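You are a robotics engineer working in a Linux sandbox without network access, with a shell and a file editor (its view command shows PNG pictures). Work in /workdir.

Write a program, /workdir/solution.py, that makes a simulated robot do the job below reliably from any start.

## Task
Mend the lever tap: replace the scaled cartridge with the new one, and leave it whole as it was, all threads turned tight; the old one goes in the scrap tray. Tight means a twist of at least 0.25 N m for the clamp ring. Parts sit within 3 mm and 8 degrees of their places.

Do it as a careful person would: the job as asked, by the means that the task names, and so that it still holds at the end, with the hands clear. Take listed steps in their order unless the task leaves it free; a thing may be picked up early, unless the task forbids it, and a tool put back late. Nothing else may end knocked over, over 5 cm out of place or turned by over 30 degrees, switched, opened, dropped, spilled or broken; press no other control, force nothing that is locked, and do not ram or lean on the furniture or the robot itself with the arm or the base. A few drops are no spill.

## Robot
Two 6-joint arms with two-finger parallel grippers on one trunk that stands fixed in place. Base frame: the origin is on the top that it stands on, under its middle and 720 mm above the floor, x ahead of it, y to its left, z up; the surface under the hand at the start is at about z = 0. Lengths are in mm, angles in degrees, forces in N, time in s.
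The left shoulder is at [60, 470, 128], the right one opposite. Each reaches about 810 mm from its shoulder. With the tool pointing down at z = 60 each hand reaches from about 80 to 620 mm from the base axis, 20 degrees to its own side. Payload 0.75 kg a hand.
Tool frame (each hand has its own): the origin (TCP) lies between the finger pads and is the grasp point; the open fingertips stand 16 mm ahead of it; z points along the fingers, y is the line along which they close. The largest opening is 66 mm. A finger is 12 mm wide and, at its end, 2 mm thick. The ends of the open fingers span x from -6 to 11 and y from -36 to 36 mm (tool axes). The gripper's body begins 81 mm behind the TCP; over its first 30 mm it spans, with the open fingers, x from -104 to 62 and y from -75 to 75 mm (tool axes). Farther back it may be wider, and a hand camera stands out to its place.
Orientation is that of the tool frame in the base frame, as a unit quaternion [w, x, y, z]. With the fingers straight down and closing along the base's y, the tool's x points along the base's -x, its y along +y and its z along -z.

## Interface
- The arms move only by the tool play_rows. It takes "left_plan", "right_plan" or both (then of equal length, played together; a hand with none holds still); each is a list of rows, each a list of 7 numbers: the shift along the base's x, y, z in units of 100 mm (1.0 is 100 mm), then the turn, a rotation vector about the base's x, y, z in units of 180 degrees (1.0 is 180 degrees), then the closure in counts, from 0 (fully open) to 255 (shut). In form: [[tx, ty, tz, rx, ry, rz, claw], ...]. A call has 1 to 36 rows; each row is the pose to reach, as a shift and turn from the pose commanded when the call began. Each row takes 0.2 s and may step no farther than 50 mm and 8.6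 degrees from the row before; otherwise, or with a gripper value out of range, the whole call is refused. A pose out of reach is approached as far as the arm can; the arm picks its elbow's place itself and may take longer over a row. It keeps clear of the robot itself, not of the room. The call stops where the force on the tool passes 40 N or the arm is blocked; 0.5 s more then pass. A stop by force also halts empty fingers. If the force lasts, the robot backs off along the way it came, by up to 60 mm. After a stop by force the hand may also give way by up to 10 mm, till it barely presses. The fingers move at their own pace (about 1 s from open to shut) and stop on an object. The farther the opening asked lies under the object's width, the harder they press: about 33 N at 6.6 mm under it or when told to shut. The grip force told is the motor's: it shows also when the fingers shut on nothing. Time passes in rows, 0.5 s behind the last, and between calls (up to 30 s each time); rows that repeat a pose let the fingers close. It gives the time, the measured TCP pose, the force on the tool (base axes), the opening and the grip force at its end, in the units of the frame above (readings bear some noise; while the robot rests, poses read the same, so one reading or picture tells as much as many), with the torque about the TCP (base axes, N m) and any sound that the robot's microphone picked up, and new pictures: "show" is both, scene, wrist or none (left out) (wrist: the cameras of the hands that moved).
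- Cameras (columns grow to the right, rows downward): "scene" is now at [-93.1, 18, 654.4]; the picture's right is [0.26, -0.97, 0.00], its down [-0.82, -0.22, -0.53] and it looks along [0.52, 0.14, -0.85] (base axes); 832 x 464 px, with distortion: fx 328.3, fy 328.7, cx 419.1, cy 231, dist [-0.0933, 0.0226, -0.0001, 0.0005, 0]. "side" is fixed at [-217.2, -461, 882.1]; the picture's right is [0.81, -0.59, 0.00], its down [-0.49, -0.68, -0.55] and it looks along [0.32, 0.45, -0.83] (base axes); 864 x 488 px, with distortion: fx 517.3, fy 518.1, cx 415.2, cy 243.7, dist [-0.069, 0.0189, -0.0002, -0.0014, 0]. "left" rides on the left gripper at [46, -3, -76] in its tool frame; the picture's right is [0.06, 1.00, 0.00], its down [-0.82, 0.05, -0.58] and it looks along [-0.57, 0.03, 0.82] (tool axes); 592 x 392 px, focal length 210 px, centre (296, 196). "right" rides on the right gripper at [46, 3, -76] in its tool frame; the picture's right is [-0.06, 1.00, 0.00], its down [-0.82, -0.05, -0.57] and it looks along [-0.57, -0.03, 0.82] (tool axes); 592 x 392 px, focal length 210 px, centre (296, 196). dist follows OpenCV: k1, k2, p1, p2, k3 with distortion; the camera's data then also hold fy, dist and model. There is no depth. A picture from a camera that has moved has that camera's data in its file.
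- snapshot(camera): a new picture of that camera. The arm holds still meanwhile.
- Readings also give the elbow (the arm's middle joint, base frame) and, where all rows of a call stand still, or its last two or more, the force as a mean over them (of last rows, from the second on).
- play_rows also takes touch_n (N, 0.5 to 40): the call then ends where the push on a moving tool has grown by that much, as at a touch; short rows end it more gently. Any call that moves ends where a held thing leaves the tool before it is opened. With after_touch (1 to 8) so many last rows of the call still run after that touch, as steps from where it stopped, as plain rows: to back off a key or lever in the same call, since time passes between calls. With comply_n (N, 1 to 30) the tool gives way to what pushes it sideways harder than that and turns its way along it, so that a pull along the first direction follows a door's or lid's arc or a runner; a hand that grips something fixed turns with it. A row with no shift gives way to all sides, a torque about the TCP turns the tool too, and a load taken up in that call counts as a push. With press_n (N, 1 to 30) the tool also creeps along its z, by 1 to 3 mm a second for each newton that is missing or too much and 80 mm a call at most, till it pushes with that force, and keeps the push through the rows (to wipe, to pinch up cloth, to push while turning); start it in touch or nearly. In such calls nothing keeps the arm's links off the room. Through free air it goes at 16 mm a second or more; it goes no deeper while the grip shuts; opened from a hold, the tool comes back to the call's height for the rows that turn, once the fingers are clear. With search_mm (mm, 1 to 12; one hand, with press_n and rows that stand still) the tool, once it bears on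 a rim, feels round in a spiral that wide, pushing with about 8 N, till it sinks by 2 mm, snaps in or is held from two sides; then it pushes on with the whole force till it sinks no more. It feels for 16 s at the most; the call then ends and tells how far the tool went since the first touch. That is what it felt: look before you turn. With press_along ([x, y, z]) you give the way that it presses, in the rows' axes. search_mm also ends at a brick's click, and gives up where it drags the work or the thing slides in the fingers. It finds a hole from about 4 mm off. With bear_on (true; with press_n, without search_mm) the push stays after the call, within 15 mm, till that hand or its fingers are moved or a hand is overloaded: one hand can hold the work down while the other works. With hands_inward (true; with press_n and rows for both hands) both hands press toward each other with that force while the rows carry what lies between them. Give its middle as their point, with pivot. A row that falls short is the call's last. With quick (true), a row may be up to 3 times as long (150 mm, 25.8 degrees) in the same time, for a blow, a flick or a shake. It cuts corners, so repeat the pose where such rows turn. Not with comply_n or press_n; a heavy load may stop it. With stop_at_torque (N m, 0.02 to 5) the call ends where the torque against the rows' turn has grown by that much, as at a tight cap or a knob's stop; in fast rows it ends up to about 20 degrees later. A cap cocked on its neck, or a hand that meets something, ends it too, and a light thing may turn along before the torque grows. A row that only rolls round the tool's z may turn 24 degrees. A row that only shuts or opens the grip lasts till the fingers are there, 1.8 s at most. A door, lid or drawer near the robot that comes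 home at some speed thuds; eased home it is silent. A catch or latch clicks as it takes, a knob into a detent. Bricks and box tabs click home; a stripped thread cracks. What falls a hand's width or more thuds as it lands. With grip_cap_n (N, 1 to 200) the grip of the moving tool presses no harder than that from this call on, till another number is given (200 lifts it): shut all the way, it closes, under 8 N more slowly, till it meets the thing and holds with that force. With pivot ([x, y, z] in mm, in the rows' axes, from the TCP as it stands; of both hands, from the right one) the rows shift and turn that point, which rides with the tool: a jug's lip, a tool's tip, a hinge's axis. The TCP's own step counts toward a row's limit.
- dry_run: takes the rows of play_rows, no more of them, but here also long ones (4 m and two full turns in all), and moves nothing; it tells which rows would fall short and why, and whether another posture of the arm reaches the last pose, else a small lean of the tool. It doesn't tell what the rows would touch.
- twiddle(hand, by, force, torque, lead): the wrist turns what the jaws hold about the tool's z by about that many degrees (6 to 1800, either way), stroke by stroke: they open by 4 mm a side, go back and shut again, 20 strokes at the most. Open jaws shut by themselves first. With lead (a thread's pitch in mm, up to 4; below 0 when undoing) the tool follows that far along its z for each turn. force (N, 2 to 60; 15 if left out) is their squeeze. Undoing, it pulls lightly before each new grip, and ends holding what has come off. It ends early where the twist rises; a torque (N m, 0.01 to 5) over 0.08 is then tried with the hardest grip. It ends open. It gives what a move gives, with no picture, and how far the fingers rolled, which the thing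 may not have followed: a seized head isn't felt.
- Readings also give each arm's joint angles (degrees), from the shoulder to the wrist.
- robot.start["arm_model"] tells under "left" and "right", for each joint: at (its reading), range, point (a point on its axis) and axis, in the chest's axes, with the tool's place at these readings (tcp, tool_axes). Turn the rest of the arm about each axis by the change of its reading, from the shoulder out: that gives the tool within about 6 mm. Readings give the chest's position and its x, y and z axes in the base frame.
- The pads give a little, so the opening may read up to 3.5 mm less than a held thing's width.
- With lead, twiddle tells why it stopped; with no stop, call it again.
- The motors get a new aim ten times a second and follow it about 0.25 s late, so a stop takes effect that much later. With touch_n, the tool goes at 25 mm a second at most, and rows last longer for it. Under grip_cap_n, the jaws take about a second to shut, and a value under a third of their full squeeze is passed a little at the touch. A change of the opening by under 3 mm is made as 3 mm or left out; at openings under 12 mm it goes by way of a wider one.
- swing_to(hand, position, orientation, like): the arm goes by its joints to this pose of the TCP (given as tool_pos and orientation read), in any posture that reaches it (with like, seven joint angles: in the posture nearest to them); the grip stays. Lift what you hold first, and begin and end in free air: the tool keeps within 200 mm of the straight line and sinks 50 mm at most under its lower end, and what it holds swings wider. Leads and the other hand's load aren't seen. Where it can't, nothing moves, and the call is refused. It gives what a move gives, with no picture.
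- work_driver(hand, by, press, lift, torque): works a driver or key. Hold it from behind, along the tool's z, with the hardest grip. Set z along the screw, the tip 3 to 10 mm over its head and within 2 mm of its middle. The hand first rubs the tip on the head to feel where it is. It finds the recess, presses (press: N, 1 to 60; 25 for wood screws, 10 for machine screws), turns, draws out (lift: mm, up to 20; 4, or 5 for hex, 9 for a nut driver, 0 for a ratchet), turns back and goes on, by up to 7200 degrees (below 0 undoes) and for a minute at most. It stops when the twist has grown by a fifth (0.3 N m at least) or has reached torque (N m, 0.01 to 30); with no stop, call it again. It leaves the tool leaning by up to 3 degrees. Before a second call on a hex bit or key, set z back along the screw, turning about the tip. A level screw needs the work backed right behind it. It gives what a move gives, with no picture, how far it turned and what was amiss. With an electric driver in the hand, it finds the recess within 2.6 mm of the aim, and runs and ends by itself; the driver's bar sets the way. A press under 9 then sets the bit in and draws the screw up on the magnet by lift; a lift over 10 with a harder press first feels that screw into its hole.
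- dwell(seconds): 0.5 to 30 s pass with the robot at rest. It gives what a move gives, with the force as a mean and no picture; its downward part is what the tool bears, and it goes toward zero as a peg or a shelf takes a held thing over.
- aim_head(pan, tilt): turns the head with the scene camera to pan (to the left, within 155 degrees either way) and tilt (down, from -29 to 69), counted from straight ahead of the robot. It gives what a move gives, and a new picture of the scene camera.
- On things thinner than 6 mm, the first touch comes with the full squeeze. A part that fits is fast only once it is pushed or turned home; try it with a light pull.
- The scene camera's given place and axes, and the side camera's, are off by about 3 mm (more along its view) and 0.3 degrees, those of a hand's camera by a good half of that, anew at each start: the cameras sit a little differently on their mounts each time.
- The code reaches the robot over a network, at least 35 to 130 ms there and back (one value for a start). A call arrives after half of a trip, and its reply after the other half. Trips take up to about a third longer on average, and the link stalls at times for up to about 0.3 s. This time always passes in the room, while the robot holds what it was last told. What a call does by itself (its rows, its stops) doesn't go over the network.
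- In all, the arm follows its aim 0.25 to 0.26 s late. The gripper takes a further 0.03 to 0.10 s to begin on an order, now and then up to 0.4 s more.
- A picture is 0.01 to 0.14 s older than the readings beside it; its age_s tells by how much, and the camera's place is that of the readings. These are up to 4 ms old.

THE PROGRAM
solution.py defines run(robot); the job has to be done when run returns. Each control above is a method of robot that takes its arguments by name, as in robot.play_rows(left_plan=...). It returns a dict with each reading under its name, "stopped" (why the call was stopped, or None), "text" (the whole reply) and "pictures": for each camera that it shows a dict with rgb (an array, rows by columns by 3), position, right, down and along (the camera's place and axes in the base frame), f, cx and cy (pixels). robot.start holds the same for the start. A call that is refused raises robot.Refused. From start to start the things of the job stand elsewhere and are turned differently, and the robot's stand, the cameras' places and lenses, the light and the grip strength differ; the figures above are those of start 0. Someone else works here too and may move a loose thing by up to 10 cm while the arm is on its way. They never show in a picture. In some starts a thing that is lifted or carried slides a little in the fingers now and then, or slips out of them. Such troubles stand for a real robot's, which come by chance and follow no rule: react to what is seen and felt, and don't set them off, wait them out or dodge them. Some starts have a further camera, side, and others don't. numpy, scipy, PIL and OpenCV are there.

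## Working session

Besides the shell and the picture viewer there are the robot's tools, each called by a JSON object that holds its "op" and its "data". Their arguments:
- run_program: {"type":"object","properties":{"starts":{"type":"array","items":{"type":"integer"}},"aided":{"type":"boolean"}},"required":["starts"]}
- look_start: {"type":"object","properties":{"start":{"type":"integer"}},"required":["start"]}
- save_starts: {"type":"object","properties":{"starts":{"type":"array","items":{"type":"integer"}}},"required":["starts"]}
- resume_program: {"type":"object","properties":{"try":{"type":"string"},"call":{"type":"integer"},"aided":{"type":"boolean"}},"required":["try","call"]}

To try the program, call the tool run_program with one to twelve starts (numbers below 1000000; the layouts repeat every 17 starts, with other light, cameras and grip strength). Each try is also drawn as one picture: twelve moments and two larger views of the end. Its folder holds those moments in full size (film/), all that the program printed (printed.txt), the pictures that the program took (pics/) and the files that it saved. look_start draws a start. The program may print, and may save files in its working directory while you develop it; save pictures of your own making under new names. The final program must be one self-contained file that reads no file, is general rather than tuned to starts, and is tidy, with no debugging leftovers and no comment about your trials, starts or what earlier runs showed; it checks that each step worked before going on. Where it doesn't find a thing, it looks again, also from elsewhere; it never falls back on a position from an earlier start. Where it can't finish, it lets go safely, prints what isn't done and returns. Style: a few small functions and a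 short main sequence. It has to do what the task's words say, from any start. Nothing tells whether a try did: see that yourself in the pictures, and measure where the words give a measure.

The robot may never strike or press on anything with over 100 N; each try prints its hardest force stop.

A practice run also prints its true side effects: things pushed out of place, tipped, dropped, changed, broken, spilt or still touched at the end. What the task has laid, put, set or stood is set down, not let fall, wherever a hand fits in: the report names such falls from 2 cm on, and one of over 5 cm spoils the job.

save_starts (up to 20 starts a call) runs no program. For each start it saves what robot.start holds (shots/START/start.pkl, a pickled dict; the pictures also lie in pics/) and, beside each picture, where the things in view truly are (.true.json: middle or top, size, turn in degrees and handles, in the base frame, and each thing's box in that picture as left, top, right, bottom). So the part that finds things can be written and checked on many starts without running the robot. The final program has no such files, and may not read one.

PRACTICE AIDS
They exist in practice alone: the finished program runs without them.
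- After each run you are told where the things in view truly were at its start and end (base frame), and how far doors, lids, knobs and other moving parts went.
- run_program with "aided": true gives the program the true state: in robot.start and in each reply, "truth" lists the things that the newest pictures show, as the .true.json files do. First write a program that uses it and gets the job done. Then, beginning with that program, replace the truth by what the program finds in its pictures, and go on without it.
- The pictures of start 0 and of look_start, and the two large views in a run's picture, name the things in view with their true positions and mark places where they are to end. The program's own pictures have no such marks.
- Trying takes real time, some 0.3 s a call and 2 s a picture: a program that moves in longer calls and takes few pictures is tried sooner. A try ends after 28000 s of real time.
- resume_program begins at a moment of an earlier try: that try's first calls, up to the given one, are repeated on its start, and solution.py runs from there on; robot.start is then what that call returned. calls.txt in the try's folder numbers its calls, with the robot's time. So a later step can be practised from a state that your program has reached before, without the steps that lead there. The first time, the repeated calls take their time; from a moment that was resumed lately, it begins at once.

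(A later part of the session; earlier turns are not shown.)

```bash
cd /workdir && cat arm.py && cat devhooks.py && cat build.py
```

```text
from parts import *

# ---------------------------------------------------------------- the robot

FULL_OPENING = 66.0
# Degrees that each joint lags: by friction, by the arm's weight, and by the hand's lopsided weight.
DEAD_BAND = np.array([0.12, 0.5, 0.25, 0.07, 0.07, 0.2])
SAG = np.array([0.0, -0.8, -0.5, 0.0, 0.0, 0.0])
DROOP = np.array([0.0, 0.04, 0.05, 0.3, 0.3, 0.0])
# How far the joints keep from their ends, and from a straight elbow or wrist.
MARGINS = np.array([[3, 3, 14, 75, 120, 4], [-3, -3, -3, -75, -4, -4]])


def claw_for(opening):
    return 255 * (1 - min(opening / FULL_OPENING, 1))


class Rig:
    """The robot, its newest reply and the sounds that it has heard."""

    def __init__(self, robot):
        self.robot, self.reply, self.sounds = robot, robot.start, ""

    def call(self, control, **arguments):
        try:
            self.reply = getattr(self.robot, control)(**arguments)
        except self.robot.Refused as refusal:
            raise Trouble(f"the robot refused: {refusal}") from None
        self.sounds += "".join(text for text in self.reply["text"].splitlines() if text.startswith("heard"))
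        return self.reply

    def look(self, camera):
        return View(self.robot.snapshot(camera=camera)["pictures"][camera])


class Arm:
    """One arm. Its poses are true ones, as far as its calibration knows them."""

    def __init__(self, rig, side, lean):
        self.rig, self.side = rig, side
        self.chain = Chain(rig.reply["arm_model"][side], np.array(rig.reply["chest position"]))
        self.shoulder = self.chain.points[0]
        self.easy_yaw = -90.0 * np.sign(self.shoulder[1])
        self.lean = lean                # how it leans at the tap, to reach that far
        self.home = Pose([240, 0.85 * self.shoulder[1], 280], upright(self.easy_yaw))
        self.home_joints = self.chain.solve(self.home, self.read_joints())
        self.offsets = np.zeros(6)      # the true joint angles less the read ones
        self.mount = np.zeros(3)        # the true place of the camera less the stated one, in tool axes
        self.slack = np.zeros(6)        # where each joint stands in its dead band, -1 to 1
        self.claw = 0.0
        self.tap = None                 # the tap's pose as this arm sees it
        self.part = self.hold = None    # what it holds, and how

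    @property
    def held(self):
        """The pose of the held part in the tool's frame."""
        return self.hold.tool.inverse()

    def read(self, name):
        return np.array(self.rig.reply[f"{self.side}_{name}"], float)

    def read_joints(self):
        """The joint angles, made finer by the reading of the tool's pose."""
        angles = self.read("joint angles")[Chain.MOVING]
        axes = Rotation.from_quat(np.roll(self.read("orientation"), -1)).as_matrix()
        solved = self.chain.solve(Pose(self.read("tool_pos"), axes), angles)
        return angles if solved is None else solved

    def pose(self):
        return self.chain.forward(self.read_joints() + self.offsets)[0]

    def yaw(self, axes):
        return self.easy_yaw + wrap(yaw_of(axes) - self.easy_yaw)

    def reaches(self, pose):
        joints = self.chain.solve(pose, self.home_joints)
        low, high = self.chain.limits.T + self.offsets + MARGINS
        return joints is not None and np.all((joints > low) & (joints < high))

    def look(self):
        """A picture from the hand; its tool and pose are the true ones of hand and camera."""
        view = self.rig.look(self.side)
        view.joints, view.stated, view.opening = self.read_joints(), view.pose, float(self.read("opening"))
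        view.tool, view.pose = self.camera(view, self.offsets)
        keep(self, view)  # DEV
        return view

    def camera(self, view, offsets):
        tool = self.chain.forward(view.joints + offsets)[0]
        camera = tool @ self.chain.forward(view.joints)[0].inverse() @ view.stated
        return tool, camera.moved(tool.axes @ self.mount)

    def plan(self, steps, claw):
        steps = np.array(steps, float)
        return {f"{self.side}_plan": np.c_[steps[:, :3] / 100, steps[:, 3:] / 180, np.full(len(steps), claw)].tolist()}

    def play(self, steps, **options):
        """Play rows of shifts (mm) and turns (degrees); True if they ran to their end."""
        reply = self.rig.call("play_rows", **self.plan(steps, self.claw), **options)
        trace(self, steps, options)  # DEV
        if self.part and self.read("opening") < (2 if self.hold.rough else self.hold.width - 8):
            raise Trouble(f"the {self.release().name} slipped out of the fingers")
        return not reply["stopped"]

    def release(self):
        """Take note that the held part leaves the fingers here; gives the part."""
        part, self.part = self.part, None
        part.on_tap, part.upset = apart(self.pose() @ self.held.at, self.tap.at) < 45, True
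        return part

    def command(self, joints, slack):
        """The pose that has to be commanded for the joints to truly stand so."""
        tool, jacobian = self.chain.forward(joints)
        droop = np.cross(tool.axes[:, 0], UP) @ jacobian[3:] * DROOP
        return self.chain.forward(joints - self.offsets + slack * DEAD_BAND + SAG + droop)[0]

    def steps(self, path):
        """The steps to command for a path of poses, and the joints' slack after them."""
        joints, slack, steps = self.read_joints() + self.offsets, self.slack, []
        start = self.command(joints, slack)
        for pose in path:
            ahead = self.chain.solve(pose, joints)
            if ahead is None:
                raise Trouble(f"the {self.side} hand cannot reach {pose.at.round()}")
            slack, joints = np.clip(slack + (ahead - joints) / 0.08, -1, 1), ahead
            steps.append(start.to(self.command(joints, slack)))
        return steps, slack

    def can_follow(self, path, opening):
        """Whether the arm gets through a path without meeting the robot or its limits."""
        here = self.pose().at
        if not all(self.reaches(pose) for pose in path if apart(pose.at, here) > 1):
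            return False
        return "fall short" not in self.rig.robot.dry_run(**self.plan(self.steps(path)[0], claw_for(opening)))["text"]

    def follow(self, path, **options):
        """Pass through poses, one a row. A push that the hand now exerts stays."""
        steps, self.slack = self.steps(path)
        return self.play(steps + steps[-1:], **options)

    def move(self, *goals, pace=25.0, swing=6.5, **options):
        """Go straight from pose to pose, by at most pace mm and swing degrees a row."""
        path, start = [], self.pose()
        for goal in goals:
            step = start.to(goal)
            count = int(max(np.linalg.norm(step[:3]) / pace, np.linalg.norm(step[3:]) / swing)) + 1
            path += [start.moved(step * k / count) for k in range(1, count + 1)]
            start = goal
        return all(self.follow(path[first:first + 35], **options) for first in range(0, len(path), 35))

    def rise(self, height, pace=2.0):
        return self.move(self.pose().moved(height * UP), pace=pace)

    def settle(self, goal, within, pace=8.0):
        """Go to a pose in free air and correct till the hand rests within so many mm of it."""
        for attempt in range(10):
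            miss = self.pose().to(goal)
            error = max(np.hypot(*miss[:2]), abs(miss[2]) / 1.5, np.linalg.norm(miss[3:]) / 1.5)
            if error < within * (1 + 0.15 * attempt) + 0.5 * max(attempt - 5, 0):
                return
            if not self.move(goal, pace=pace) or (attempt and "out of reach" in self.rig.reply["text"]):
                break
        raise Trouble(f"the {self.side} hand did not get to {goal.at.round()}")

    def grip(self, opening):
        if self.part:
            self.release()
        before, self.claw = self.claw, claw_for(opening)
        if self.claw != before:
            self.play(np.zeros((1, 6)))
        return float(self.read("opening"))


# ---------------------------------------------------------------- calibration

# The corners of a fingertip as the hand's camera sees them, in tool axes (y: which side).
FINGER = np.array([[18.2, 1, -13.3], [9.0, 1, 16.0], [-1.1, 1, 16.1], [-4.7, 1, -7.0]])
JOINT_SPREAD = np.array([0.8, 0.8, 1.2, 2.2, 2.2, 1.5])


def finger_edges(opening):
    edges = []
    for side in (1, -1):
        corners = FINGER * [1, side * opening / 2, 1]
        for a, b, share in zip(corners, corners[1:], ((0.5, 0.93), (0.15, 0.85), (0.08, 0.6))):
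            edges.append(line(a + share[0] * (b - a), a + share[1] * (b - a), 10)[::side])
    return edges


def fit_mount(arm, views):
    """Find the camera's true place on the hand from the fingers in its pictures."""
    def fingers(x):
        return [(view, view.project(view.tool @ edge, view.pose.moved(view.tool.axes @ x)), OFF_DARK)
                for view in views for edge in finger_edges(view.opening)]

    arm.mount = arm.mount + fit(fingers, [1.5, 1.5, 2], 9)


def fit_joints(arm, views, top):
    """Find the joints' offsets and the tap's pose from its plate and top; gives the likeness."""
    def placed(x):
        return arm.tap.moved(np.r_[x[6:8], 0, 0, 0, x[8]])

    def strokes(x):
        cameras = [arm.camera(view, arm.offsets + x[:6])[1] for view in views]
        return [(view, view.project(placed(x) @ edge, camera), cue)
                for view, camera, outline in zip(views, cameras, outlines) for edge, cue in outline]

    spread, x = np.r_[JOINT_SPREAD, 2.5, 2.5, 0.7], np.zeros(9)
    for edges, scale, reach in (([], 1, 35), ([], 0.5, 18), (top, 0.3, 12), (top, 1, 0)):
        outlines = [plate_edges(placed(x).inverse() @ view.pose.at) + edges for view in views]
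        x = x + fit(lambda y: strokes(x + y), scale * spread, reach)
    arm.offsets, arm.tap = arm.offsets + x[:6], placed(x)
    for view in views:
        view.tool, view.pose = arm.camera(view, arm.offsets)
    note('cal', arm.side, arm.mount, arm.offsets, arm.tap.at, [[round(float(likeness(v, o, arm.tap)[0]), 2) for o in (oo[:4], oo[4:])] for v, oo in zip(views, outlines)])  # DEV
    return np.mean([likeness(view, outline, arm.tap) for view, outline in zip(views, outlines)])
import pickle as _pickle, builtins as _b, os as _os, copy as _copy
import numpy as _np
_np.set_printoptions(precision=1,suppress=True,linewidth=200)
_S=dict(n=0,pic=0,rig=None)
def _f(a):
    if isinstance(a,(float,_np.floating)): return '%.2f'%a
    if isinstance(a,_np.ndarray): return '%.1f'%a if a.ndim==0 else '['+' '.join('%.1f'%q for q in a.ravel())+']'
    return str(a)
def note(*a):
    with open('log.txt','a') as f: print('#%d'%_S['n'],*map(_f,a),file=f)
def _extra(o):
    K=('time_s','left_','right_','left joints','right joints','chest','head pan','stops so')
    return ' | '.join(l.replace('the force on the tool changed by as much as was asked','touch').split('; the commanded')[0] for l in o['text'].split('\n') if not l.startswith(K) and l.strip())[:260]
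def trace(arm,steps,options):
    with open('moves.pkl','ab') as f: _pickle.dump(dict(n=_S['n'],side=arm.side,steps=_np.array(steps),options=options,claw=arm.claw,q=arm.read_joints(),w=_np.r_[arm.read('ft_force'),arm.read('torque')],extra=_extra(arm.rig.reply),slack=arm.slack,offsets=arm.offsets,part=arm.part and arm.part.name),f)
    e=_extra(arm.rig.reply);p=arm.pose()
    with open('trace.txt','a') as f: print(_S['n'],arm.side[0],_f(p.at),_f(_np.degrees(p.axes[:2,2])),_f(arm.yaw(p.axes)),'F',_f(arm.read('ft_force')),'Tz %.2f'%arm.read('torque')[2],'o',arm.read('opening'),arm.read('grasp_force'),e,file=f)
    if e and 'touch' not in e and 'torque grew' not in e: note('  >>',_f(p.at),e)
def keep(arm,view):
    v=_copy.copy(view);v.rgb=view.rgb.astype('uint8');v.slopes=None
    d=dict(rgb=v.rgb,pose=(v.pose.at,v.pose.axes),tool=(v.tool.at,v.tool.axes),stated=(v.stated.at,v.stated.axes),joints=v.joints,opening=v.opening,focal=v.focal,centre=v.centre,offsets=arm.offsets,mount=arm.mount,truth=_S.get('truth'),side=arm.side,tap=arm.tap and (arm.tap.at,arm.tap.axes),held=arm.part and (arm.part.name,arm.held.at,arm.held.axes))
    _pickle.dump(d,open('v%03d.pkl'%_S['n'],'wb'))
def mark(job,name):
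    if not isinstance(job.rig.robot,_Count): job.rig.robot=_Count(job.rig.robot)
    note('==',name)
class _Count:
    def __init__(s,r): s.r=r;s.Refused=r.Refused;s.start=r.start
    def __getattr__(s,name):
        f=getattr(s.r,name)
        def g(**kw):
            o=f(**kw);_S['n']+=1;_S['truth']=o.get('truth');return o
        return g
import sys,re
final='final' in sys.argv
s=''.join(re.sub(r'^from \w+ import \*\n','\n',open(f'/workdir/{f}.py').read()) for f in ('core','parts','arm','job'))
if final: s=''.join(l for l in s.splitlines(True) if '# DEV' not in l)
else: s=open('/workdir/devhooks.py').read()+s+''.join('\n'+open(f).read() for f in sys.argv[1:])
open('/workdir/solution.py','w').write(s)
```

```bash
cd /workdir && sed -n 1,430p job.py
```

```text
from arm import *

# ---------------------------------------------------------------- finding things

SEEN = 0.5      # the likeness from which a thing counts as found
TABLE = grid(np.arange(-140, 480, 2), np.arange(-560, 560, 2))


def search(views, edges, around, radius, poses):
    """The best of some poses of a thing, shifted to within radius of a place, as (likeness, pose)."""
    count = int(radius / 37) + 1
    steps = np.linspace(-radius, radius, 2 * count + 1)[1::2]
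    guesses = [pose.moved(around + offset) for offset in grid(steps, steps).reshape(-1, 3) for pose in poses]
    found = scan(views[0], edges, guesses, radius / count, max(2, views[0].pose.at[2] / 200))
    return best_of(locate(views, edges, pose, [2, 2, 0.5, 0.01, 0.01, 4], Pose(pose.at)) for _, pose in found[:4])


def turned_within(limit, step):
    return [Pose(ORIGIN).turned(yaw) for yaw in range(-limit, limit + 1, step)]


def blue_patch(view):
    """Where the new cartridge's blue body shows on the table, or None."""
    red, green, blue = np.moveaxis(view.colours(view.project(TABLE + 18 * UP)), -1, 0)
    is_blue = (blue - green > 0.2 * blue + 5) & (blue - red > 0.4 * blue + 5)
    area = cv2.GaussianBlur(4 * cv2.boxFilter(is_blue.astype(np.float32), -1, (19, 19), normalize=False), (0, 0), 3)
    return Pose(TABLE.reshape(-1, 3)[area.argmax()]) if area.max() > 40 else None


def from_above(view, height=0.0):
    """The logarithms of the colours over TABLE."""
    return np.log(cv2.GaussianBlur(view.colours(view.project(TABLE + height * UP)), (0, 0), 1.0).clip(1))


def bare_table(view):
    """For each point of TABLE, how far it is from anything but bare table (mm)."""
    colours = from_above(view)
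    red, green, blue = np.moveaxis(colours, -1, 0)
    usual = np.median(colours[green - red > 0.05], axis=0)
    bare = ((green - red > 0.5 * (usual[1] - usual[0])) & (np.abs(green - blue - usual[1] + usual[2]) < 0.2)
            & (green > usual[1] - 0.9))
    return 2 * cv2.distanceTransform(cv2.medianBlur(bare.astype(np.uint8), 5), cv2.DIST_L2, 5)


def newcomers(before, after, known):
    """The places where something has appeared between two pictures, the plainest first.

    known lists the corners of things that do not count.
    """
    change = from_above(after, 15).clip(3) - from_above(before, 15).clip(3)
    change = np.linalg.norm(change - np.median(change, axis=(0, 1)), axis=-1).clip(0, 0.6)
    change *= np.where(bare_table(before) > 0, 1, 0.4) * (bare_table(after) < 6)
    free, eye = np.ones(change.shape, np.uint8), after.pose.at
    for corners in known:
        shadow = eye + (corners - eye) * (eye[2] - 15) / (eye[2] - corners[:, 2:])
        cv2.fillConvexPoly(free, cv2.convexHull(np.int32((shadow - TABLE[0, 0])[:, 1::-1] / 2)), 0)
    change = cv2.GaussianBlur(change * cv2.erode(free, np.ones((7, 7))), (0, 0), 6)
    peaks = (change == cv2.dilate(change, np.ones((35, 35)))) & (change > 0.06)
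    return TABLE[peaks][np.argsort(-change[peaks])]


# ---------------------------------------------------------------- room for the hand

def hand_points(opening):
    """Points on the outside of fingers, rail, motor, camera and wrist, in the tool's frame."""
    fingers = [[x, y, 16 - up] for up in (0, 20, 40, 65) for x in (-1 - 0.16 * up, 9 + 0.31 * up)
               for y in (opening / 2, opening / 2 + 3 + 0.55 * up)]
    body = [[x, y, -69] for x in (-25, 0, 25) for y in (0, 22, 44, 63, 82)] + [[62, 0, -65], [62, 15, -65]]
    body += [[x, y, -81] for x, y in ((-104, 0), (-104, 25), (-95, 38), (-85, 50), (-65, 25), (-80, 0), (-50, 10))]
    body += [[x, 35, z] for x in (-35, 35) for z in (-140, -200, -260)]
    half = np.array(fingers + body, float)
    return np.vstack([half, half * [1, -1, 1]])


def clearance(points, obstacles):
    """The least distance of points (last but one axis) from obstacles (end, end, radius, top)."""
    gaps = []
    for a, b, radius, top in obstacles:
        a, way = np.array(a[:2]), np.subtract(b[:2], a[:2])
        share = np.clip((points[..., :2] - a) @ way / (way @ way + 1e-9), 0, 1)
        aside, above = apart(points[..., :2], a + share[..., None] * way) - radius, points[..., 2] - top
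        gaps.append(np.where(above > 0, np.hypot(aside.clip(0), above), aside).min(-1))
    return np.min(gaps, axis=0)


def placed_shape(place, shape):
    return [(place @ [*a, 0], place @ [*b, 0], radius, top) for a, b, radius, top in shape] if place else []


# Obstacles are made of upright bars with round ends: their ends (x, y), radius and top.
TAP_SHAPE = [((0, 0), (0, 0), 28, 155), ((0, -20), (0, -100), 13, 83), ((0, -100), (0, -184), 13, 98),
             ((-35, -60), (-35, 60), 30, 22), ((35, -60), (35, 60), 30, 22),
             ((50, 0), (115, -45), 18, 55), ((50, 0), (115, 45), 18, 55)]
LEAFLET_CORNERS = np.array([[x, y, z] for x, z in ((0, 0), (130, 265), (180, 0)) for y in (-210, 210)], float)
LEAFLET_SHAPE = [((x, -215), (x, 215), 12, min(2 * x + 20, 270)) for x in range(4, 200, 14)]
TRAY_SHAPE = [((x, -63), (x, 63), 3, 27) for x in (-48, 48)] + [((-48, y), (48, y), 3, 27) for y in (-63, 63)]
TRUNK_SHAPE = [((0, 0), (0, 0), 22, 700), ((0, 0), (0, 0), 50, 60)]
FOOT_SHAPE = [((0, 0), (0, 0), 116, 60), ((0, 0), (0, 0), 75, 170)]
TRUNK_BERTH = 135.0     # from this far off the hand clears the trunk however it is turned
CRUISE = 195.0          # at this height the fingers clear the tap
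LEANS = (-50, 40)       # how far the hand may lean before its camera or its motor meets the table


def raised(arm, pose, floor):
    """The pose at a height where the hand and its load clear the tap, or as near to it as the arm gets."""
    hanging = -(arm.held @ arm.part.hull @ pose.axes[2]).min() if arm.part else 0
    heights = np.arange(max(pose.at[2], CRUISE, STEM_TOP + hanging), floor, -5)
    return next(filter(arm.reaches, map(pose.level, heights)), pose.level(floor))


def off_trunk(at):
    return at * np.r_[[max(1, TRUNK_BERTH / apart(at, ORIGIN))] * 2, 1]


def route(arm, goal):
    """The way to a pose: up, over everything and round the trunk, and down."""
    start = arm.pose()
    first, last = (np.r_[pose.at, arm.yaw(pose.axes), lean_of(pose.axes)] for pose in (start, goal))
    if apart(first, last) < 30 and np.abs(last - first)[3:].max() < 15:
        return [pose.level(max(first[2], last[2])) for pose in (start, goal)] + [goal]
    first[2], last[2] = max(first[2], CRUISE), max(last[2], CRUISE)
    between = [raised(arm, Pose(off_trunk(step[:3]), upright(step[3], np.clip(step[4], -20, 20))), 165)
               for step in np.linspace(first, last, 7)]
    return [raised(arm, start, start.at[2]), *between, raised(arm, goal, goal.at[2]), goal]


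def travel(arm, goal, within=2.0):
    if not arm.move(*route(arm, goal), pace=30 if arm.part else 35, swing=8):
        raise Trouble(f"the {arm.side} hand met something on its way")
    arm.settle(goal, within)


def rest(*arms):
    for arm in arms:
        if apart(arm.pose().at, arm.home.at) > 10:
            travel(arm, arm.home, 6)


def carrying(arm, at, yaw):
    """The tool's pose, turned by yaw, at which what it holds stands upright at a place."""
    return Pose(at).turned(yaw - yaw_of(arm.hold.tool.axes)) @ arm.hold.tool


def laying(arm, yaw):
    """The tool's poses for putting what it holds on the origin, from first touch on, and the part's pose then.

    From a rough hold the part is left as it hangs, else upright. Where the hand cannot lean
    far enough for that, the part is rolled over its lowest edge, turning between the pads.
    """
    if arm.hold.rough:
        place = Pose(ORIGIN, upright(yaw, lean_of(arm.pose().axes))) @ arm.held
        place = place.moved(-np.r_[(place @ arm.part.spine[0])[:2], (place @ arm.part.hull)[:, 2].min()])
        return [place @ arm.hold.tool], place
    tool = carrying(arm, ORIGIN, yaw)
    place, at, excess = tool @ arm.held, tool @ PADS, lean_of(tool.axes) - np.clip(lean_of(tool.axes), *LEANS)
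    hull, back, count, path = place @ arm.part.hull - at, -excess * tool.axes[:, 1], int(abs(excess) / 6), [at]
    for _ in range(count):
        tipped = hull @ turn(back / count).T
        lowest = tipped[:, 2].argmin()
        at, hull = (at + hull[lowest]) * [1, 1, 0] - tipped[lowest], tipped
        path.append(at)
    return [Pose(at, turn(back) @ tool.axes) @ Pose(-PADS) for at in reversed(path)], place


def levelled(place, hold):
    """A hold on a part, with the fingers' closing line made level; None if the hand cannot lean so."""
    tool = place @ hold.tool
    twist, lean = abs(tool.axes[2, 1]), lean_of(tool.axes)
    if twist > 0.6 or not LEANS[0] - 4 < lean < LEANS[1] + 4:
        return None
    tool = Pose(tool @ PADS, upright(yaw_of(tool.axes), lean)) @ Pose(-PADS)
    return Hold(place.inverse() @ tool, hold.width, hold.rough or twist > 0.2)


class Job:
    """What is known of the table, and where the hands have room on it."""

    def __init__(self, robot):
        self.rig = Rig(robot)
        self.left, self.right = Arm(self.rig, "left", lean=-15.0), Arm(self.rig, "right", lean=0.0)
        self.handle, self.dome, self.ring, self.old, self.new = self.parts = tap_parts()
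        self.overview = self.bare = self.leaflet = self.tray = None
        self.failed_grasps = []

    def loose_shapes(self, but):
        return [(*part.pose @ part.spine, part.radius + 1, (part.pose @ part.hull)[:, 2].max())
                for part in self.parts if part.pose and part is not but]

    def obstacles(self, arm, but):
        things = [(arm.tap, TAP_SHAPE), (self.leaflet, LEAFLET_SHAPE), (self.tray, TRAY_SHAPE),
                  (Pose(self.left.shoulder), FOOT_SHAPE), (Pose(self.right.shoulder), FOOT_SHAPE)]
        return sum((placed_shape(*thing) for thing in things), TRUNK_SHAPE + self.loose_shapes(but))

    def ground(self, arm, at):
        """The height of whatever lies under a place: the tap's plate, the tray or the table."""
        on = lambda thing, x, y: thing and np.all(np.abs(thing.inverse() @ at)[:2] < [x, y])
        return PLATE_TOP if on(arm.tap, 60, 80) else TRAY_FLOOR if on(self.tray, 50, 65) else 0.0

    def in_tray(self, arm, part):
        return self.ground(arm, (part.pose @ part.spine).mean(0)) == TRAY_FLOOR

    def effort(self, arm, part, hold):
        """How awkward a hold is for the arm, and how far it is from the one for fitting the part."""
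        goal = part.pose @ hold.tool
        effort = 0.03 * abs(arm.yaw(goal.axes) - arm.easy_yaw)
        effort += 25 * sum(np.abs(goal.to(failed)).max() < 18 for failed in self.failed_grasps)
        if hold.rough:
            return effort + 65 + 0.15 * abs(lean_of(goal.axes))
        lean, spin = abs(lean_of(hold.tool.axes)), wrap(yaw_of(hold.tool.axes) - 90, 180 if part.upset else 360)
        return effort + 0.3 * lean + 8 * (lean > 1) + 30 * abs(hold.tool.axes[2, 1]) + 0.1 * abs(spin) * (part.lever > 0)

    def best_hold(self, arm, part):
        """The hold on a loose part that is easiest and leaves room round the hand; or None."""
        holds, ranked = list(filter(None, (levelled(part.pose, hold) for hold in part.holds()))), []
        hands = np.array([part.pose @ hold.tool @ hand_points(hold.width + 20) for hold in holds])
        for hold, room in zip(holds, clearance(hands, self.obstacles(arm, part))):
            if room > -8:
                ranked.append((min(room, 20, 3 * room - 12) - self.effort(arm, part, hold), hold))
        for merit, hold in sorted(ranked, key=lambda entry: -entry[0]):
            goal = part.pose @ hold.tool
            if arm.reaches(goal) and arm.can_follow(route(arm, goal), FULL_OPENING):
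                note('grasp plan', part.name, yaw_of(goal.axes), lean_of(goal.axes), 'hold', yaw_of(hold.tool.axes), lean_of(hold.tool.axes), hold.width, hold.rough, merit, 'room', clearance(goal @ hand_points(hold.width + 20), self.obstacles(arm, part)))  # DEV
                return hold
        return None

    def parking(self, arm, user):
        """How to lay what an arm holds on a bare spot with room all round, where the arm user gets at it."""
        part, ranked = arm.part, []
        cells = np.argwhere((self.bare[::5, ::5] > 35) & (apart(TABLE[::5, ::5], arm.shoulder) < 530)) * 5
        spots = TABLE[tuple(cells.T)]
        effort = 0.02 * apart(spots, arm.tap.at) + 0.2 * (np.abs(apart(spots, user.shoulder) - 310) - 110).clip(0)
        effort += 0.06 * (240 - apart(spots, ORIGIN)).clip(0)
        for turned in range(-135, 181, 45):
            path, place = laying(arm, arm.easy_yaw + turned)
            spine = place @ line(*part.spine, 3) * [1, 1, 0]
            bare = np.min([np.roll(self.bare, (-at[:2] / 2).astype(int), (0, 1))[tuple(cells.T)] for at in spine], 0)
            points = np.vstack([*(tool @ hand_points(FULL_OPENING) for tool in {path[0], path[-1]}),
                                *(arc(24, 0, count=8) + at for at in spine)])
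            room = np.minimum(clearance(spots[:, None] + points, self.obstacles(arm, part)), 0.6 * (bare - 25))
            awkward = abs(abs(turned) - 90 * (abs(lean_of(path[0].axes)) > 30))
            awkward += 0.5 * abs(wrap(yaw_of(place.axes) + 90 - user.easy_yaw)) if part.lever else 0
            merit = np.where(room > 5, np.minimum(room, 24) - effort - 0.1 * awkward, -np.inf)
            ranked += [(merit[k], [tool.moved(spots[k]) for tool in path], place.moved(spots[k]))
                       for k in np.argsort(-merit)[:8] if merit[k] > -np.inf]
        for merit, path, place in sorted(ranked, key=lambda entry: -entry[0]):
            if all(map(arm.reaches, path)) and arm.can_follow(route(arm, path[0]) + path[1:], FULL_OPENING):
                note('parking', part.name, path[-1].at, yaw_of(path[0].axes), lean_of(path[0].axes), len(path), merit)  # DEV
                return path, place
        raise Trouble(f"there is no room on the table for the {part.name}")


# ---------------------------------------------------------------- looking

def tap_yaw(arm):
    return arm.easy_yaw + yaw_of(arm.tap.axes)


def seated(arm, part):
    return arm.tap @ Pose(part.seat * UP)


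def find_tray(job, view):
    """Find the scrap tray in a picture of the head's camera; True if it is there."""
    score, tray = search([view], tray_edges, np.array([150.0, 200, 0]), 200, turned_within(90, 10))
    note('tray', score, tray.at, yaw_of(tray.axes))  # DEV
    job.tray = tray if score > SEEN else None
    return score > SEEN


def find_leaflet(job, view):
    score, leaflet = search([view], leaflet_edges, np.array([350.0, 0, 0]), 220, turned_within(30, 3))
    note('leaflet', score, leaflet.at, yaw_of(leaflet.axes))  # DEV
    job.leaflet = leaflet if score > SEEN else job.leaflet


def survey(job):
    """Find tap, tray, leaflet, new cartridge and bare table with the head's camera."""
    rest(job.left, job.right)
    for pan, tilt in ((0, 66), (-25, 60), (25, 60), (0, 45)):
        view = View(job.rig.call("aim_head", pan=pan, tilt=tilt)["pictures"]["scene"])
        score, tap = search([view], tap_edges, np.array([200.0, 0, 0]), 175, turned_within(30, 6))
        note('survey', score, tap.at, yaw_of(tap.axes))  # DEV
        if score > 0.45:
            find_tray(job, view)
            find_leaflet(job, view)
            job.left.tap = job.right.tap = tap.level(0)
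            job.overview, job.bare, job.new.pose = view, bare_table(view), blue_patch(view)
            return
    raise Trouble("the tap is not to be seen")


def calibrate(arm, top, lowest):
    """Learn how the arm truly stands, from pictures of the tap's plate and of the edges at its top."""
    views, inward = [], np.sign(arm.shoulder[1]) * np.array([0.0, 1.0, 0.0])
    before = arm.offsets, arm.mount, arm.tap
    arm.grip(FULL_OPENING)
    for stations in (((30, 1.0), (0, 1.0), (0, 0.5), (25, 0.1)), ((45, 0.3), (15, 0.75), (45, 0.9))):
        for up, turned in stations:
            station = Pose(arm.tap.at + (lowest + up) * UP, upright(tap_yaw(arm) - turned * arm.easy_yaw))
            station = next((station.moved(shift * inward) for shift in range(0, 100, 5)
                            if arm.reaches(station.moved((shift - 8) * inward))), station)
            if views:
                arm.settle(station, 4, pace=25)
            else:
                travel(arm, station, 4)
            views.append(arm.look())
        fit_mount(arm, views)
        if fit_joints(arm, views, top) > SEEN:
            return
        arm.offsets, arm.mount, arm.tap = before
        for view in views:
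            view.tool, view.pose = arm.camera(view, arm.offsets)
    raise Trouble(f"the {arm.side} hand's pictures do not match the tap")


def hover(arm, part):
    """The pose of the hand for looking down on a part in the tap."""
    above = max(part.seat + part.height, STEM_TOP) + 12 - part.tips
    return part.grasp(arm.tap.at + above * UP, tap_yaw(arm), arm.lean)


def inspect(arm, part):
    """The pose of a part on the tap, seated or perched, or None if it is not there."""
    views, yaws = [], range(0, 60, 10) if part.period == 60 else [0]
    for step in ([0, 0, 0], [0, 0, 12, 0, 0, -0.3 * arm.easy_yaw]) if part.on_tap else ():
        arm.grip(FULL_OPENING)
        travel(arm, hover(arm, part).moved(np.array(step)), 1.5)
        views.append(arm.look())
        score, pose = best_of(locate(views[-1:], part.fitted_edges, seated(arm, part).turned(yaw), part.spread(1.5, 2))
                              for yaw in yaws)
        if score < SEEN and views[1:]:
            heights = np.arange(part.seat, part.entry + 5, 6)
            guesses = [arm.tap @ Pose(z * UP).turned(yaw) for z in heights for yaw in yaws]
            score, pose = best_of(locate(views, part.fitted_edges, guess, part.spread(3, 3, 8)) for guess in guesses)
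        note('inspect', part.name, score, pose.at - seated(arm, part).at, yaw_of(pose.axes), tilt_of(pose.axes))  # DEV
        if score > SEEN:
            return pose
    part.on_tap = False
    return None


def refine(views, part, guess, shift):
    """A loose part's pose near a guess, as (likeness, pose). An upset part may lean on something."""
    level = Pose(guess @ part.spine[0])
    found = [locate(views, part.edges, guess, part.spread(shift), level)]
    if part.upset:
        score, pose = locate(views, part.edges, found[0][1], part.spread(shift, 3, 10), level)
        found.append((score - 0.05, pose))
    return best_of(found)


def right_way_up(view, handle):
    """Whether the handle's socket shows just if this pose has it facing up."""
    face = max(handle.at, handle @ (26 * UP), key=lambda at: at[2])
    spots = np.array([arc(r, 0) for r in (2, 3.5, 5, 10, 11.5, 13)]) @ handle.axes.T + face
    shades = view.colours(view.project(spots)).sum(-1)
    middle, around = np.abs(shades - np.median(shades[3:])).reshape(2, -1).mean(1)
    return abs(handle.axes[2, 2]) < 0.7 or (middle > 2.5 * around) == (handle.axes[2, 2] < 0)


def search_part(job, arm, views, part, around):
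    """The best of the poses in which a part may lie near a place, as (likeness, pose)."""
    found, radius = [], 36 if part.upset else 72
    for level in {job.ground(arm, around + offset) for offset in (ORIGIN, *arc(radius / 2, 0, count=8))}:
        for poses in part.stances():
            _, pose = search(views, part.edges, np.r_[around[:2], level], radius, poses)
            if pose and job.ground(arm, pose @ part.spine[0]) == level:
                score, pose = refine(views, part, pose, 2)
                if not (part.lever and part.upset) or right_way_up(views[0], pose):
                    found.append((score - 0.04 * (5 < tilt_of(poses[0].axes) % 90 < 85), pose))
    return best_of(found)


def sight(job, arm, views, part, around):
    """Look in pictures for a loose part, where it was last seen or near a place; True if it is there."""
    score, pose = refine(views, part, part.pose, 4) if part.pose and not part.upset else (0.0, None)
    if score < SEEN + 0.1:
        score, pose = best_of([(score, pose), search_part(job, arm, views, part, around)])
    note('sight', part.name, score, pose and pose.at, pose and yaw_of(pose.axes), pose and tilt_of(pose.axes))  # DEV
    others = job.loose_shapes(part) + [(arm.tap.at, arm.tap.at, 28, RIM)]
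    seen = score > SEEN - 0.05 * part.upset and clearance(pose @ part.spine[:1], others) > 0
    part.pose, part.upset = (pose, tilt_of(pose.axes) > 3) if seen else (None, part.upset)
    return seen


def viewpoints(at, axes, height):
    """Two poses of the tool at a height from which its camera has a place in clear view."""
    eye, rays = axes @ [46, 0, -76], np.array([[-0.22, 0.1, 1], [-0.38, -0.1, 1]]) @ axes.T
    return [Pose(at * [1, 1, 0] - eye + ray * (height + eye[2]) / ray[2], axes) for ray in rays]


def look_at(job, arm, part, at):
    """Bring the hand's camera over a place and look for a part there; for an upset one from two sides."""
    hold = part.pose and not part.upset and job.best_hold(arm, part)
    choices = [[(part.pose @ hold.tool).level(124)]] if hold else []
    choices += [viewpoints(at, upright(arm.easy_yaw + turned, lean), height)[:1 + part.upset]
                for lean, height, turned in product((0, -15, -30), (130, 180), (0, -45, 45, -90, 90))]
    for stations in choices:
        room = clearance(np.vstack([pose @ hand_points(FULL_OPENING) for pose in stations]), job.obstacles(arm, part))
        if room > 15 and all(arm.reaches(pose) and arm.can_follow(route(arm, pose), FULL_OPENING) for pose in stations):
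            views = []
            for station in stations:
                travel(arm, station, 3)
                views.append(arm.look())
            return sight(job, arm, views, part, at)
    return False


def likely_places(job, arm, part):
    """Where to look for a loose part: where it was, where the table has changed, where the tap hides it."""
    if part.pose:
        yield part.pose @ part.spine[0]
    part.upset = True
    rest(job.left, job.right)
    view = job.rig.look("scene")
    find_leaflet(job, view)
    known = [other.pose @ other.hull for other in job.parts if other.pose]
    known += [seated(arm, other) @ other.hull for other in job.parts]
    known += [job.leaflet @ LEAFLET_CORNERS] if job.leaflet else []
    note('newcomers', *newcomers(job.overview, view, known)[:6])  # DEV
    yield from newcomers(job.overview, view, known)[:4]
    yield from arm.tap @ [[55, 0, 0], [15, -105, 0], [15, -165, 0], [-70, 0, 0]]


def find(job, arm, part):
    """Find a loose part and make sure of it by a second look from close by; gives the hold for taking it."""
    arm.grip(FULL_OPENING)
    part.on_tap = False
    for at in likely_places(job, arm, part):
        hold = look_at(job, arm, part, at) and job.best_hold(arm, part)
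```

```bash
cd /workdir && sed -n 430,870p job.py
```

```text
        hold = look_at(job, arm, part, at) and job.best_hold(arm, part)
        if hold:
            travel(arm, (part.pose @ hold.tool).level((part.pose @ part.hull)[:, 2].max() + 28), 1.5)
            score, pose = refine([arm.look()], part, part.pose, 2)
            note('close', part.name, score, part.pose.to(pose))  # DEV
            if score > SEEN - 0.15 * part.upset and apart(pose.at, part.pose.at) < 8:
                part.pose = part.pose.moved(pose @ part.spine[0] - part.pose @ part.spine[0]) if part.upset else pose
                return hold
        elif part is job.old and part.pose and job.in_tray(arm, part):
            return None
        part.pose = None
    part.on_tap = True
    raise Lost(f"the {part.name} is not to be found within reach")


def see_held(arm):
    """Measure how the part lies in the fingers; gives how far it has tipped there."""
    view, part = arm.look(), arm.part
    pads, guess = view.tool @ Pose([4, 0, 11]), view.tool @ arm.held
    spread = np.array([2, 0.15, 2.5, 0.3, 2.5, 3 if part.lever else 0.2])
    score, pose = locate([view], part.edges, guess, spread, pads)
    if score < SEEN + 0.1:
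        slides = [pads @ Pose([0, 0, down], turn([0, tip, 0])) @ pads.inverse()
                  for down in (0, 5) for tip in range(-60, 61, 12)]
        other, slid = best_of(locate([view], part.edges, slide @ guess, 1.5 * spread, pads) for slide in slides)
        score, pose = (other, slid) if other > score + 0.06 else (score, pose)
    note('held', part.name, score, (view.tool.inverse() @ pose).at, arm.held.to(view.tool.inverse() @ pose))  # DEV
    if score < 0.4:
        raise Trouble(f"the {part.name} does not lie in the fingers as it should")
    arm.hold = replace(arm.hold, tool=pose.inverse() @ view.tool)
    return tilt_of(DOWN @ arm.held.axes)


# ---------------------------------------------------------------- handling

def grasp(arm, part, place, hold):
    """Come straight down on a part and take hold of it."""
    goal, loose = place @ hold.tool, hold.rough or tilt_of(place.axes) > 3
    arm.grip(hold.width + 20)
    arm.settle(goal.level(max(arm.pose().at[2] - 1, goal.at[2])), 1.5)
    arm.settle(goal, 1.6 if loose else 0.8)
    opening = arm.grip(0)
    note('grasp', part.name, opening, goal.to(arm.pose()))  # DEV
    if not (3 < opening < hold.width + 12 if hold.rough else -3 < opening - hold.width < (8 if loose else 3)):
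        part.on_tap &= opening > hold.width - 6
        raise Trouble(f"the fingers missed the {part.name}")
    arm.part, arm.hold, part.pose = part, hold, None


def take(job, arm, part, hold):
    """Lift a part off the table, and a little away from whatever is nearest."""
    job.failed_grasps.append(part.pose @ hold.tool)
    grasp(arm, part, part.pose, hold)
    job.failed_grasps.pop()
    start, obstacles = arm.pose().moved(8 * UP), job.obstacles(arm, part)
    points = np.vstack([hand_points(hold.width), arm.held @ arc(20, 0, count=8)])
    step = max([ORIGIN, *arc(12, 0, count=8)], key=lambda step: min(clearance(start.moved(step) @ points, obstacles), 12))
    arm.move(start, start.moved(step), pace=6)


def fetch(job, arm, part):
    """Find a loose part and give the hold for it. If it is out of reach, the other hand brings it near."""
    with suppress(Lost):
        return find(job, arm, part)
    helper = job.left if arm is job.right else job.right
    rest(arm)
    if not helper.offsets.any():
        calibrate(helper, [], 195)
    hold = find(job, helper, part)
    if hold:
        take(job, helper, part, hold)
        set_down(job, helper, *job.parking(helper, arm))
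    rest(helper)
    return find(job, arm, part)


def stand_up(job, arm, part):
    """Move a loose part till it stands where the hand can take it as it is fitted; gives that hold."""
    for _ in range(5):
        hold = fetch(job, arm, part)
        if not hold:
            return None
        askew = part.lever and abs(wrap(yaw_of(hold.tool.axes) - 90)) > 45
        if not (hold.rough or askew or abs(lean_of(hold.tool.axes)) > 3):
            return hold
        take(job, arm, part, hold)
        park(job, arm)
    raise Trouble(f"there is no way to take the {part.name} straight")


def pick_up(job, arm, part):
    hold = stand_up(job, arm, part)
    if hold:
        take(job, arm, part, hold)


def set_down(job, arm, path, place):
    """Lower what is held till it touches, lay it along a path to a place, let go, and see that it stays."""
    part, first, rough = arm.part, path[0], arm.hold.rough
    travel(arm, first.moved((18 + 30 * rough) * UP))
    for _ in range(6 if rough else 3):
        arm.move(first.moved(-10 * UP), pace=2, touch_n=6)
        if arm.pose().at[2] < first.at[2] + 10:
            break
    else:
        raise Trouble(f"something is in the way of the {part.name}")
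    note('down', part.name, first.to(arm.pose()))  # DEV
    if path[1:]:
        shift = arm.pose().at - first.at
        arm.follow([pose.moved(shift) for pose in path[1:]])
        note('rolled', path[-1].to(arm.pose()), arm.read('ft_force'), arm.read('opening'))  # DEV
    arm.grip(arm.hold.width + 20)
    part.pose, part.upset = place, rough or abs(lean_of(first.axes)) > 20
    arm.rise(part.height - part.tips + 14, pace=8)
    if not part.upset and not sight(job, arm, [arm.look()], part, place.at):
        part.pose, part.upset = place, True
        fetch(job, arm, part)


def park(job, arm):
    """Leave what is held on the table."""
    patch = job.new.pose and not job.new.upset and blue_patch(job.rig.look("scene"))
    if patch and apart(patch.at, job.new.pose.at) > 25:
        job.new.pose = patch
    set_down(job, arm, *job.parking(arm, arm))


def perched(arm, part, place):
    return tilt_of(place.axes) > 3 or place.at[2] > seated(arm, part).at[2] + 12


def draw_off(arm, part, place):
    """Take hold of a part on the tap and pull it straight up till it is clear."""
    low = part.period == 60 and perched(arm, part, place)
    goal = part.grasp(place.at - 5 * low * UP, tap_yaw(arm), arm.lean)
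    grasp(arm, part, place, Hold(place.inverse() @ goal, part.width + 3 * low, low))
    start, height = arm.pose(), arm.tap.at[2] + clear_height(part) + 6 - place.at[2]
    arm.move(start.moved(height * UP), pace=5)
    note('pull', part.name, arm.pose().at - start.at, arm.read('opening'), arm.read('ft_force'))  # DEV
    if arm.pose().at[2] < start.at[2] + height - 18:
        arm.grip(part.width + 20)
        raise Trouble(f"the {part.name} does not come off")


def clear_height(part):
    """The height of a part's foot at which it may be carried over the tap."""
    return 10 + (RIM if part.height > 50 else STEM_TOP)


def wiggle(arm, radius):
    """Feel for a hole in a spiral, keeping the push."""
    start, shares = arm.pose(), np.arange(1, 33) / 32
    steps = (radius * np.minimum(1, 1.15 * shares))[:, None] * heading(4 * 360 * shares)
    arm.follow([start.moved(step) for step in [*steps, steps[-1] / 2, ORIGIN]])


def sink(arm, goal):
    """Lower the hand to a pose with a light push, wiggling where it sticks; True if it got there."""
    depth, told, radius = goal.at[2], None, 1.0
    while radius < 3.6:
        before = arm.pose().at[2]
        aim = max(before - 5.5, depth - 3)
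        arm.move(goal.level(aim) if told is None else arm.pose().moved((aim - told) * UP), pace=2)
        told, now = aim, arm.pose().at[2]
        stuck = now > before - 1.2
        note('sink', now - depth, told - depth, arm.pose().at - arm.tap.at, arm.read('ft_force'))  # DEV
        if now < depth + (2.2 if stuck else 0.7):
            break
        if stuck:
            wiggle(arm, radius)
            radius += 0.8
    arm.rise(arm.pose().at[2] - told - 1.5)
    return arm.pose().at[2] < depth + 2.7


def insert(arm, depth):
    """Carry what is held to the tap and lower it till its foot is at depth."""
    part = arm.part

    def tool(height, aside=ORIGIN):
        place = arm.tap.moved(height * UP + aside)
        return place @ arm.hold.tool if part.lever else carrying(arm, place.at, tap_yaw(arm))

    travel(arm, tool(clear_height(part) + 6))
    for aside in (ORIGIN, ORIGIN, *arc(1.2, 0, count=4)[[0, 2, 1, 3]]):
        if see_held(arm) > 22:
            raise Trouble(f"the {part.name} has tipped in the fingers")
        arm.settle(tool(clear_height(part)), 1.5)
        arm.settle(tool(part.entry + 7, aside), 0.8, pace=6)
        arm.settle(tool(part.entry + 3.5, aside), 0.45, pace=2)
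        note('entry', part.name, tool(part.entry + 3.5).to(arm.pose()))  # DEV
        if sink(arm, tool(depth, aside)):
            return
        arm.move(tool(clear_height(part)), pace=4)
    raise Trouble(f"the {part.name} does not go in")


def let_go(arm, part):
    """Open the fingers and draw them straight up from a part in the tap."""
    arm.grip(part.width + 20)
    arm.move(arm.pose().level(hover(arm, part).at[2]), pace=8)


def put_on(job, arm, part, depth):
    """Get a part down to depth on the tap, wherever it now is; gives its pose there."""
    pose = inspect(arm, part)
    for _ in range(3):
        if pose and pose.at[2] < arm.tap.at[2] + depth + 4.5 and tilt_of(pose.axes) < 5:
            return pose
        if pose:
            draw_off(arm, part, pose)
        else:
            pick_up(job, arm, part)
        job.rig.sounds = ""
        insert(arm, depth)
        let_go(arm, part)
        pose = inspect(arm, part)
    raise Trouble(f"the {part.name} does not sit straight")


def aim_at(arm, part, pose):
    """Take the tap's axis from a part that is seated in it."""
    if abs(pose.at[2] - seated(arm, part).at[2]) < 4.5 and tilt_of(pose.axes) < 1:
        arm.tap = Pose([*pose.at[:2], arm.tap.at[2]], arm.tap.axes)


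# ---------------------------------------------------------------- the clamp ring

STROKE, STROKE_LEAD = 120.0, 0.5    # the turn of one stroke, and how far it moves the ring
THREAD_START = 100.5                # the height of the ring's foot as it rests on the thread
TIGHT = 0.55                        # N m as the wrist reads it, its own friction included


def regrip(arm, ring, place, middle):
    """Open, turn to about middle and take the ring by its flats; gives the hand's turn."""
    middle += yaw_of(arm.tap.axes)
    yaw = middle + wrap(yaw_of(place.axes) - middle, 60)
    for higher in (0.8, 2.5, 0.8):
        goal = ring.grasp(place.at + higher * UP, yaw)
        arm.grip(58)
        arm.move(goal.level(max(goal.at[2] + 1, arm.pose().at[2] - 8)), goal, pace=8, swing=20, quick=True)
        arm.settle(goal, 1.4, pace=4)
        if abs(arm.grip(0) - ring.width) < 1.8:
            return yaw
        note('regrip missed', arm.read('opening'), goal.to(arm.pose()))  # DEV
    ring.on_tap = arm.read("opening") > ring.width - 6
    raise Trouble("the fingers missed the clamp ring's flats")


def unscrew_ring(job):
    """Turn the ring back stroke by stroke till a light pull lifts it, and leave it on the table."""
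    arm, ring = job.right, job.ring
    place = inspect(arm, ring)
    if not place or perched(arm, ring, place):
        return pull_off(job, ring)
    aim_at(arm, ring, place)
    for _ in range(16):
        yaw = regrip(arm, ring, place, -45)
        hold = Hold(Pose((arm.pose().at - place.at) * UP, DOWN), ring.width)
        end = Pose(arm.pose().at + STROKE_LEAD * UP, upright(yaw + STROKE))
        arm.move(end, end.moved(6 * UP), pace=3, swing=14, quick=True)
        place = place.moved(STROKE_LEAD * UP)
        note('undo', end.at - arm.tap.at, end.to(arm.pose()), arm.read('opening'), arm.read('ft_force'))  # DEV
        if arm.read("ft_force")[2] > -10 and arm.rise(5) and arm.pose().at[2] > end.at[2] + 4.5:
            arm.part, arm.hold = ring, hold
            arm.move(carrying(arm, arm.tap.at + clear_height(ring) * UP, yaw + STROKE), pace=5)
            return park(job, arm)
    raise Trouble("the clamp ring does not come off")


def snug(arm):
    """Turn on by small steps till the twist shows that the ring is tight."""
    for _ in range(7):
        arm.follow([arm.pose().turned(-0.8)])
        note('snug', arm.read('torque'), yaw_of(arm.pose().axes))  # DEV
        if arm.read("torque")[2] > TIGHT:
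            return True
    return False


def turn_tight(arm, ring):
    """Screw the ring on from the start of its thread; gives how far it is then short of its seat."""
    short = THREAD_START - ring.seat
    for _ in range(14):
        start = arm.pose()
        end = Pose(start.at - STROKE_LEAD * UP, upright(yaw_of(start.axes) - STROKE))
        stopped = not arm.move(end, swing=8.0 if short > 1.5 * STROKE_LEAD else 2.0, stop_at_torque=0.4)
        tight = stopped and snug(arm)
        yaw = yaw_of(arm.pose().axes)
        short -= STROKE_LEAD * wrap(yaw_of(start.axes) - yaw) / STROKE
        note('screw', short, arm.pose().at - arm.tap.at, yaw, arm.read('torque'), arm.read('opening'))  # DEV
        if tight:
            return short
        regrip(arm, ring, Pose(seated(arm, ring).at + max(short, 0) * UP).turned(yaw), 75)
    raise Trouble("the clamp ring does not get tight")


def screw_ring(job):
    arm, ring = job.right, job.ring
    if ring.on_tap:
        unscrew_ring(job)
    pick_up(job, arm, ring)
    insert(arm, THREAD_START)
    short = turn_tight(arm, ring)
    let_go(arm, ring)
    pose = inspect(arm, ring)
    if short > 1.5 or not pose or pose.at[2] > seated(arm, ring).at[2] + 3:
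        raise Trouble("the clamp ring is not screwed down")
    aim_at(arm, ring, pose)


# ---------------------------------------------------------------- the other steps

def pull_off(job, part):
    """Pull a part off the tap, and leave it standing on the table."""
    arm = job.right
    place = inspect(arm, part)
    if place:
        aim_at(arm, part, place)
        draw_off(arm, part, place)
        park(job, arm)
    if part.upset or not place:
        stand_up(job, arm, part)


def over_tray(job, arm):
    """Bring the hand over the scrap tray and see that it is still there."""
    for _ in range(4):
        before = job.tray
        if before:
            travel(arm, Pose(before.at, upright(arm.easy_yaw)).moved([0, 10, 0]).level(180), 4)
            score, job.tray = locate([arm.look()], tray_edges, before, [4, 4, 0.5, 0.01, 0.01, 3])
            note('tray below', score, before.to(job.tray))  # DEV
            if score > 0.45:
                return
        rest(arm)
        if find_tray(job, job.rig.look("scene")) and before and apart(before.at, job.tray.at) < 12:
            return
    raise Trouble("the scrap tray is not to be seen")


def scrap_old(job):
    """Lift the old cartridge out and stand it in the scrap tray."""
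    arm, old = job.left, job.old
    place = inspect(arm, old)
    if place:
        draw_off(arm, old, place)
    else:
        pick_up(job, arm, old)
    if arm.part:
        over_tray(job, arm)
        tool = carrying(arm, job.tray.level(TRAY_FLOOR).at, arm.easy_yaw)
        set_down(job, arm, [tool], Pose(tool @ arm.held.at))
    if not job.in_tray(arm, old):
        raise Trouble("the old cartridge is not in the scrap tray")
    rest(arm)


def fit_cartridge(job):
    aim_at(job.right, job.new, put_on(job, job.right, job.new, job.new.seat))


def press_home(job, arm, part, pose):
    """Press on a part with the fingertips till it snaps in."""
    arm.grip(part.press_width)
    arm.settle(Pose(pose.at + (part.top + 20) * UP + 4 * heading(tap_yaw(arm)), upright(tap_yaw(arm))), 0.8)
    pushed, free = 10, arm.rise(-10)
    while free and "snap" not in job.rig.sounds and pushed < 70:
        pushed, free = pushed + 3, arm.rise(-3, pace=1.5)
        note('press', pushed, arm.pose().at - pose.at, arm.read('ft_force'), job.rig.sounds)  # DEV
    arm.move(arm.pose().moved((pushed * free + 12) * UP), pace=5)


def push_on(job, part):
    """Put the dome cover or the handle back on."""
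    arm = job.right
    press_home(job, arm, part, put_on(job, arm, part, part.seat + 1))
    pose = inspect(arm, part)
    if "snap" not in job.rig.sounds or not pose:
        raise Trouble(f"the {part.name} did not snap in")
    aim_at(arm, part, pose)


def back_off(job):
    """Put down whatever the hands hold, and lift them clear."""
    for arm in (job.left, job.right):
        with suppress(Trouble):
            if arm.part:
                park(job, arm)
        with suppress(Trouble):
            for _ in range(3):
                if arm.part:
                    arm.move(arm.pose().level(15), pace=5, touch_n=8)
        with suppress(Trouble):
            arm.grip(FULL_OPENING)
            if arm.pose().at[2] < 170:
                arm.move(raised(arm, arm.pose(), arm.pose().at[2]), pace=8)


def attempt(job, step):
    """Do a step, beginning it anew where something goes wrong; gives the last trouble, or None."""
    for _ in range(4):
        try:
            step()
            return None
        except Trouble as trouble:
            failure = trouble
            note('TROUBLE', trouble)  # DEV
            job.rig.look("scene")  # DEV
            back_off(job)
    return failure


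def run(robot):
    job = Job(robot)
    steps = [
        ("find the tap", lambda: survey(job)),
        ("sight the tap with the right hand", lambda: calibrate(job.right, [(arc(19.4, 147.5, -60, 240), ANY)], 195)),
        ("pull the handle off", lambda: pull_off(job, job.handle)),
        ("pull the dome cover off", lambda: pull_off(job, job.dome)),
        ("unscrew the clamp ring", lambda: unscrew_ring(job)),
        ("clear the right hand", lambda: rest(job.right)),
        ("sight the tap with the left hand", lambda: calibrate(job.left, rim_edges(None), 176)),
        ("scrap the old cartridge", lambda: scrap_old(job)),
        ("fit the new cartridge", lambda: fit_cartridge(job)),
        ("screw the clamp ring tight", lambda: screw_ring(job)),
        ("press the dome cover on", lambda: push_on(job, job.dome)),
        ("press the handle on", lambda: push_on(job, job.handle)),
    ]
    for done, (name, step) in enumerate(steps):
        mark(job, name)  # DEV
        trouble = attempt(job, step)
        if trouble:
            print(f"Stopped: {trouble}. Not done: {', '.join(name for name, _ in steps[done:])}.")
            break
    else:
        print("The tap is mended.")
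    attempt(job, lambda: rest(job.left, job.right))
```

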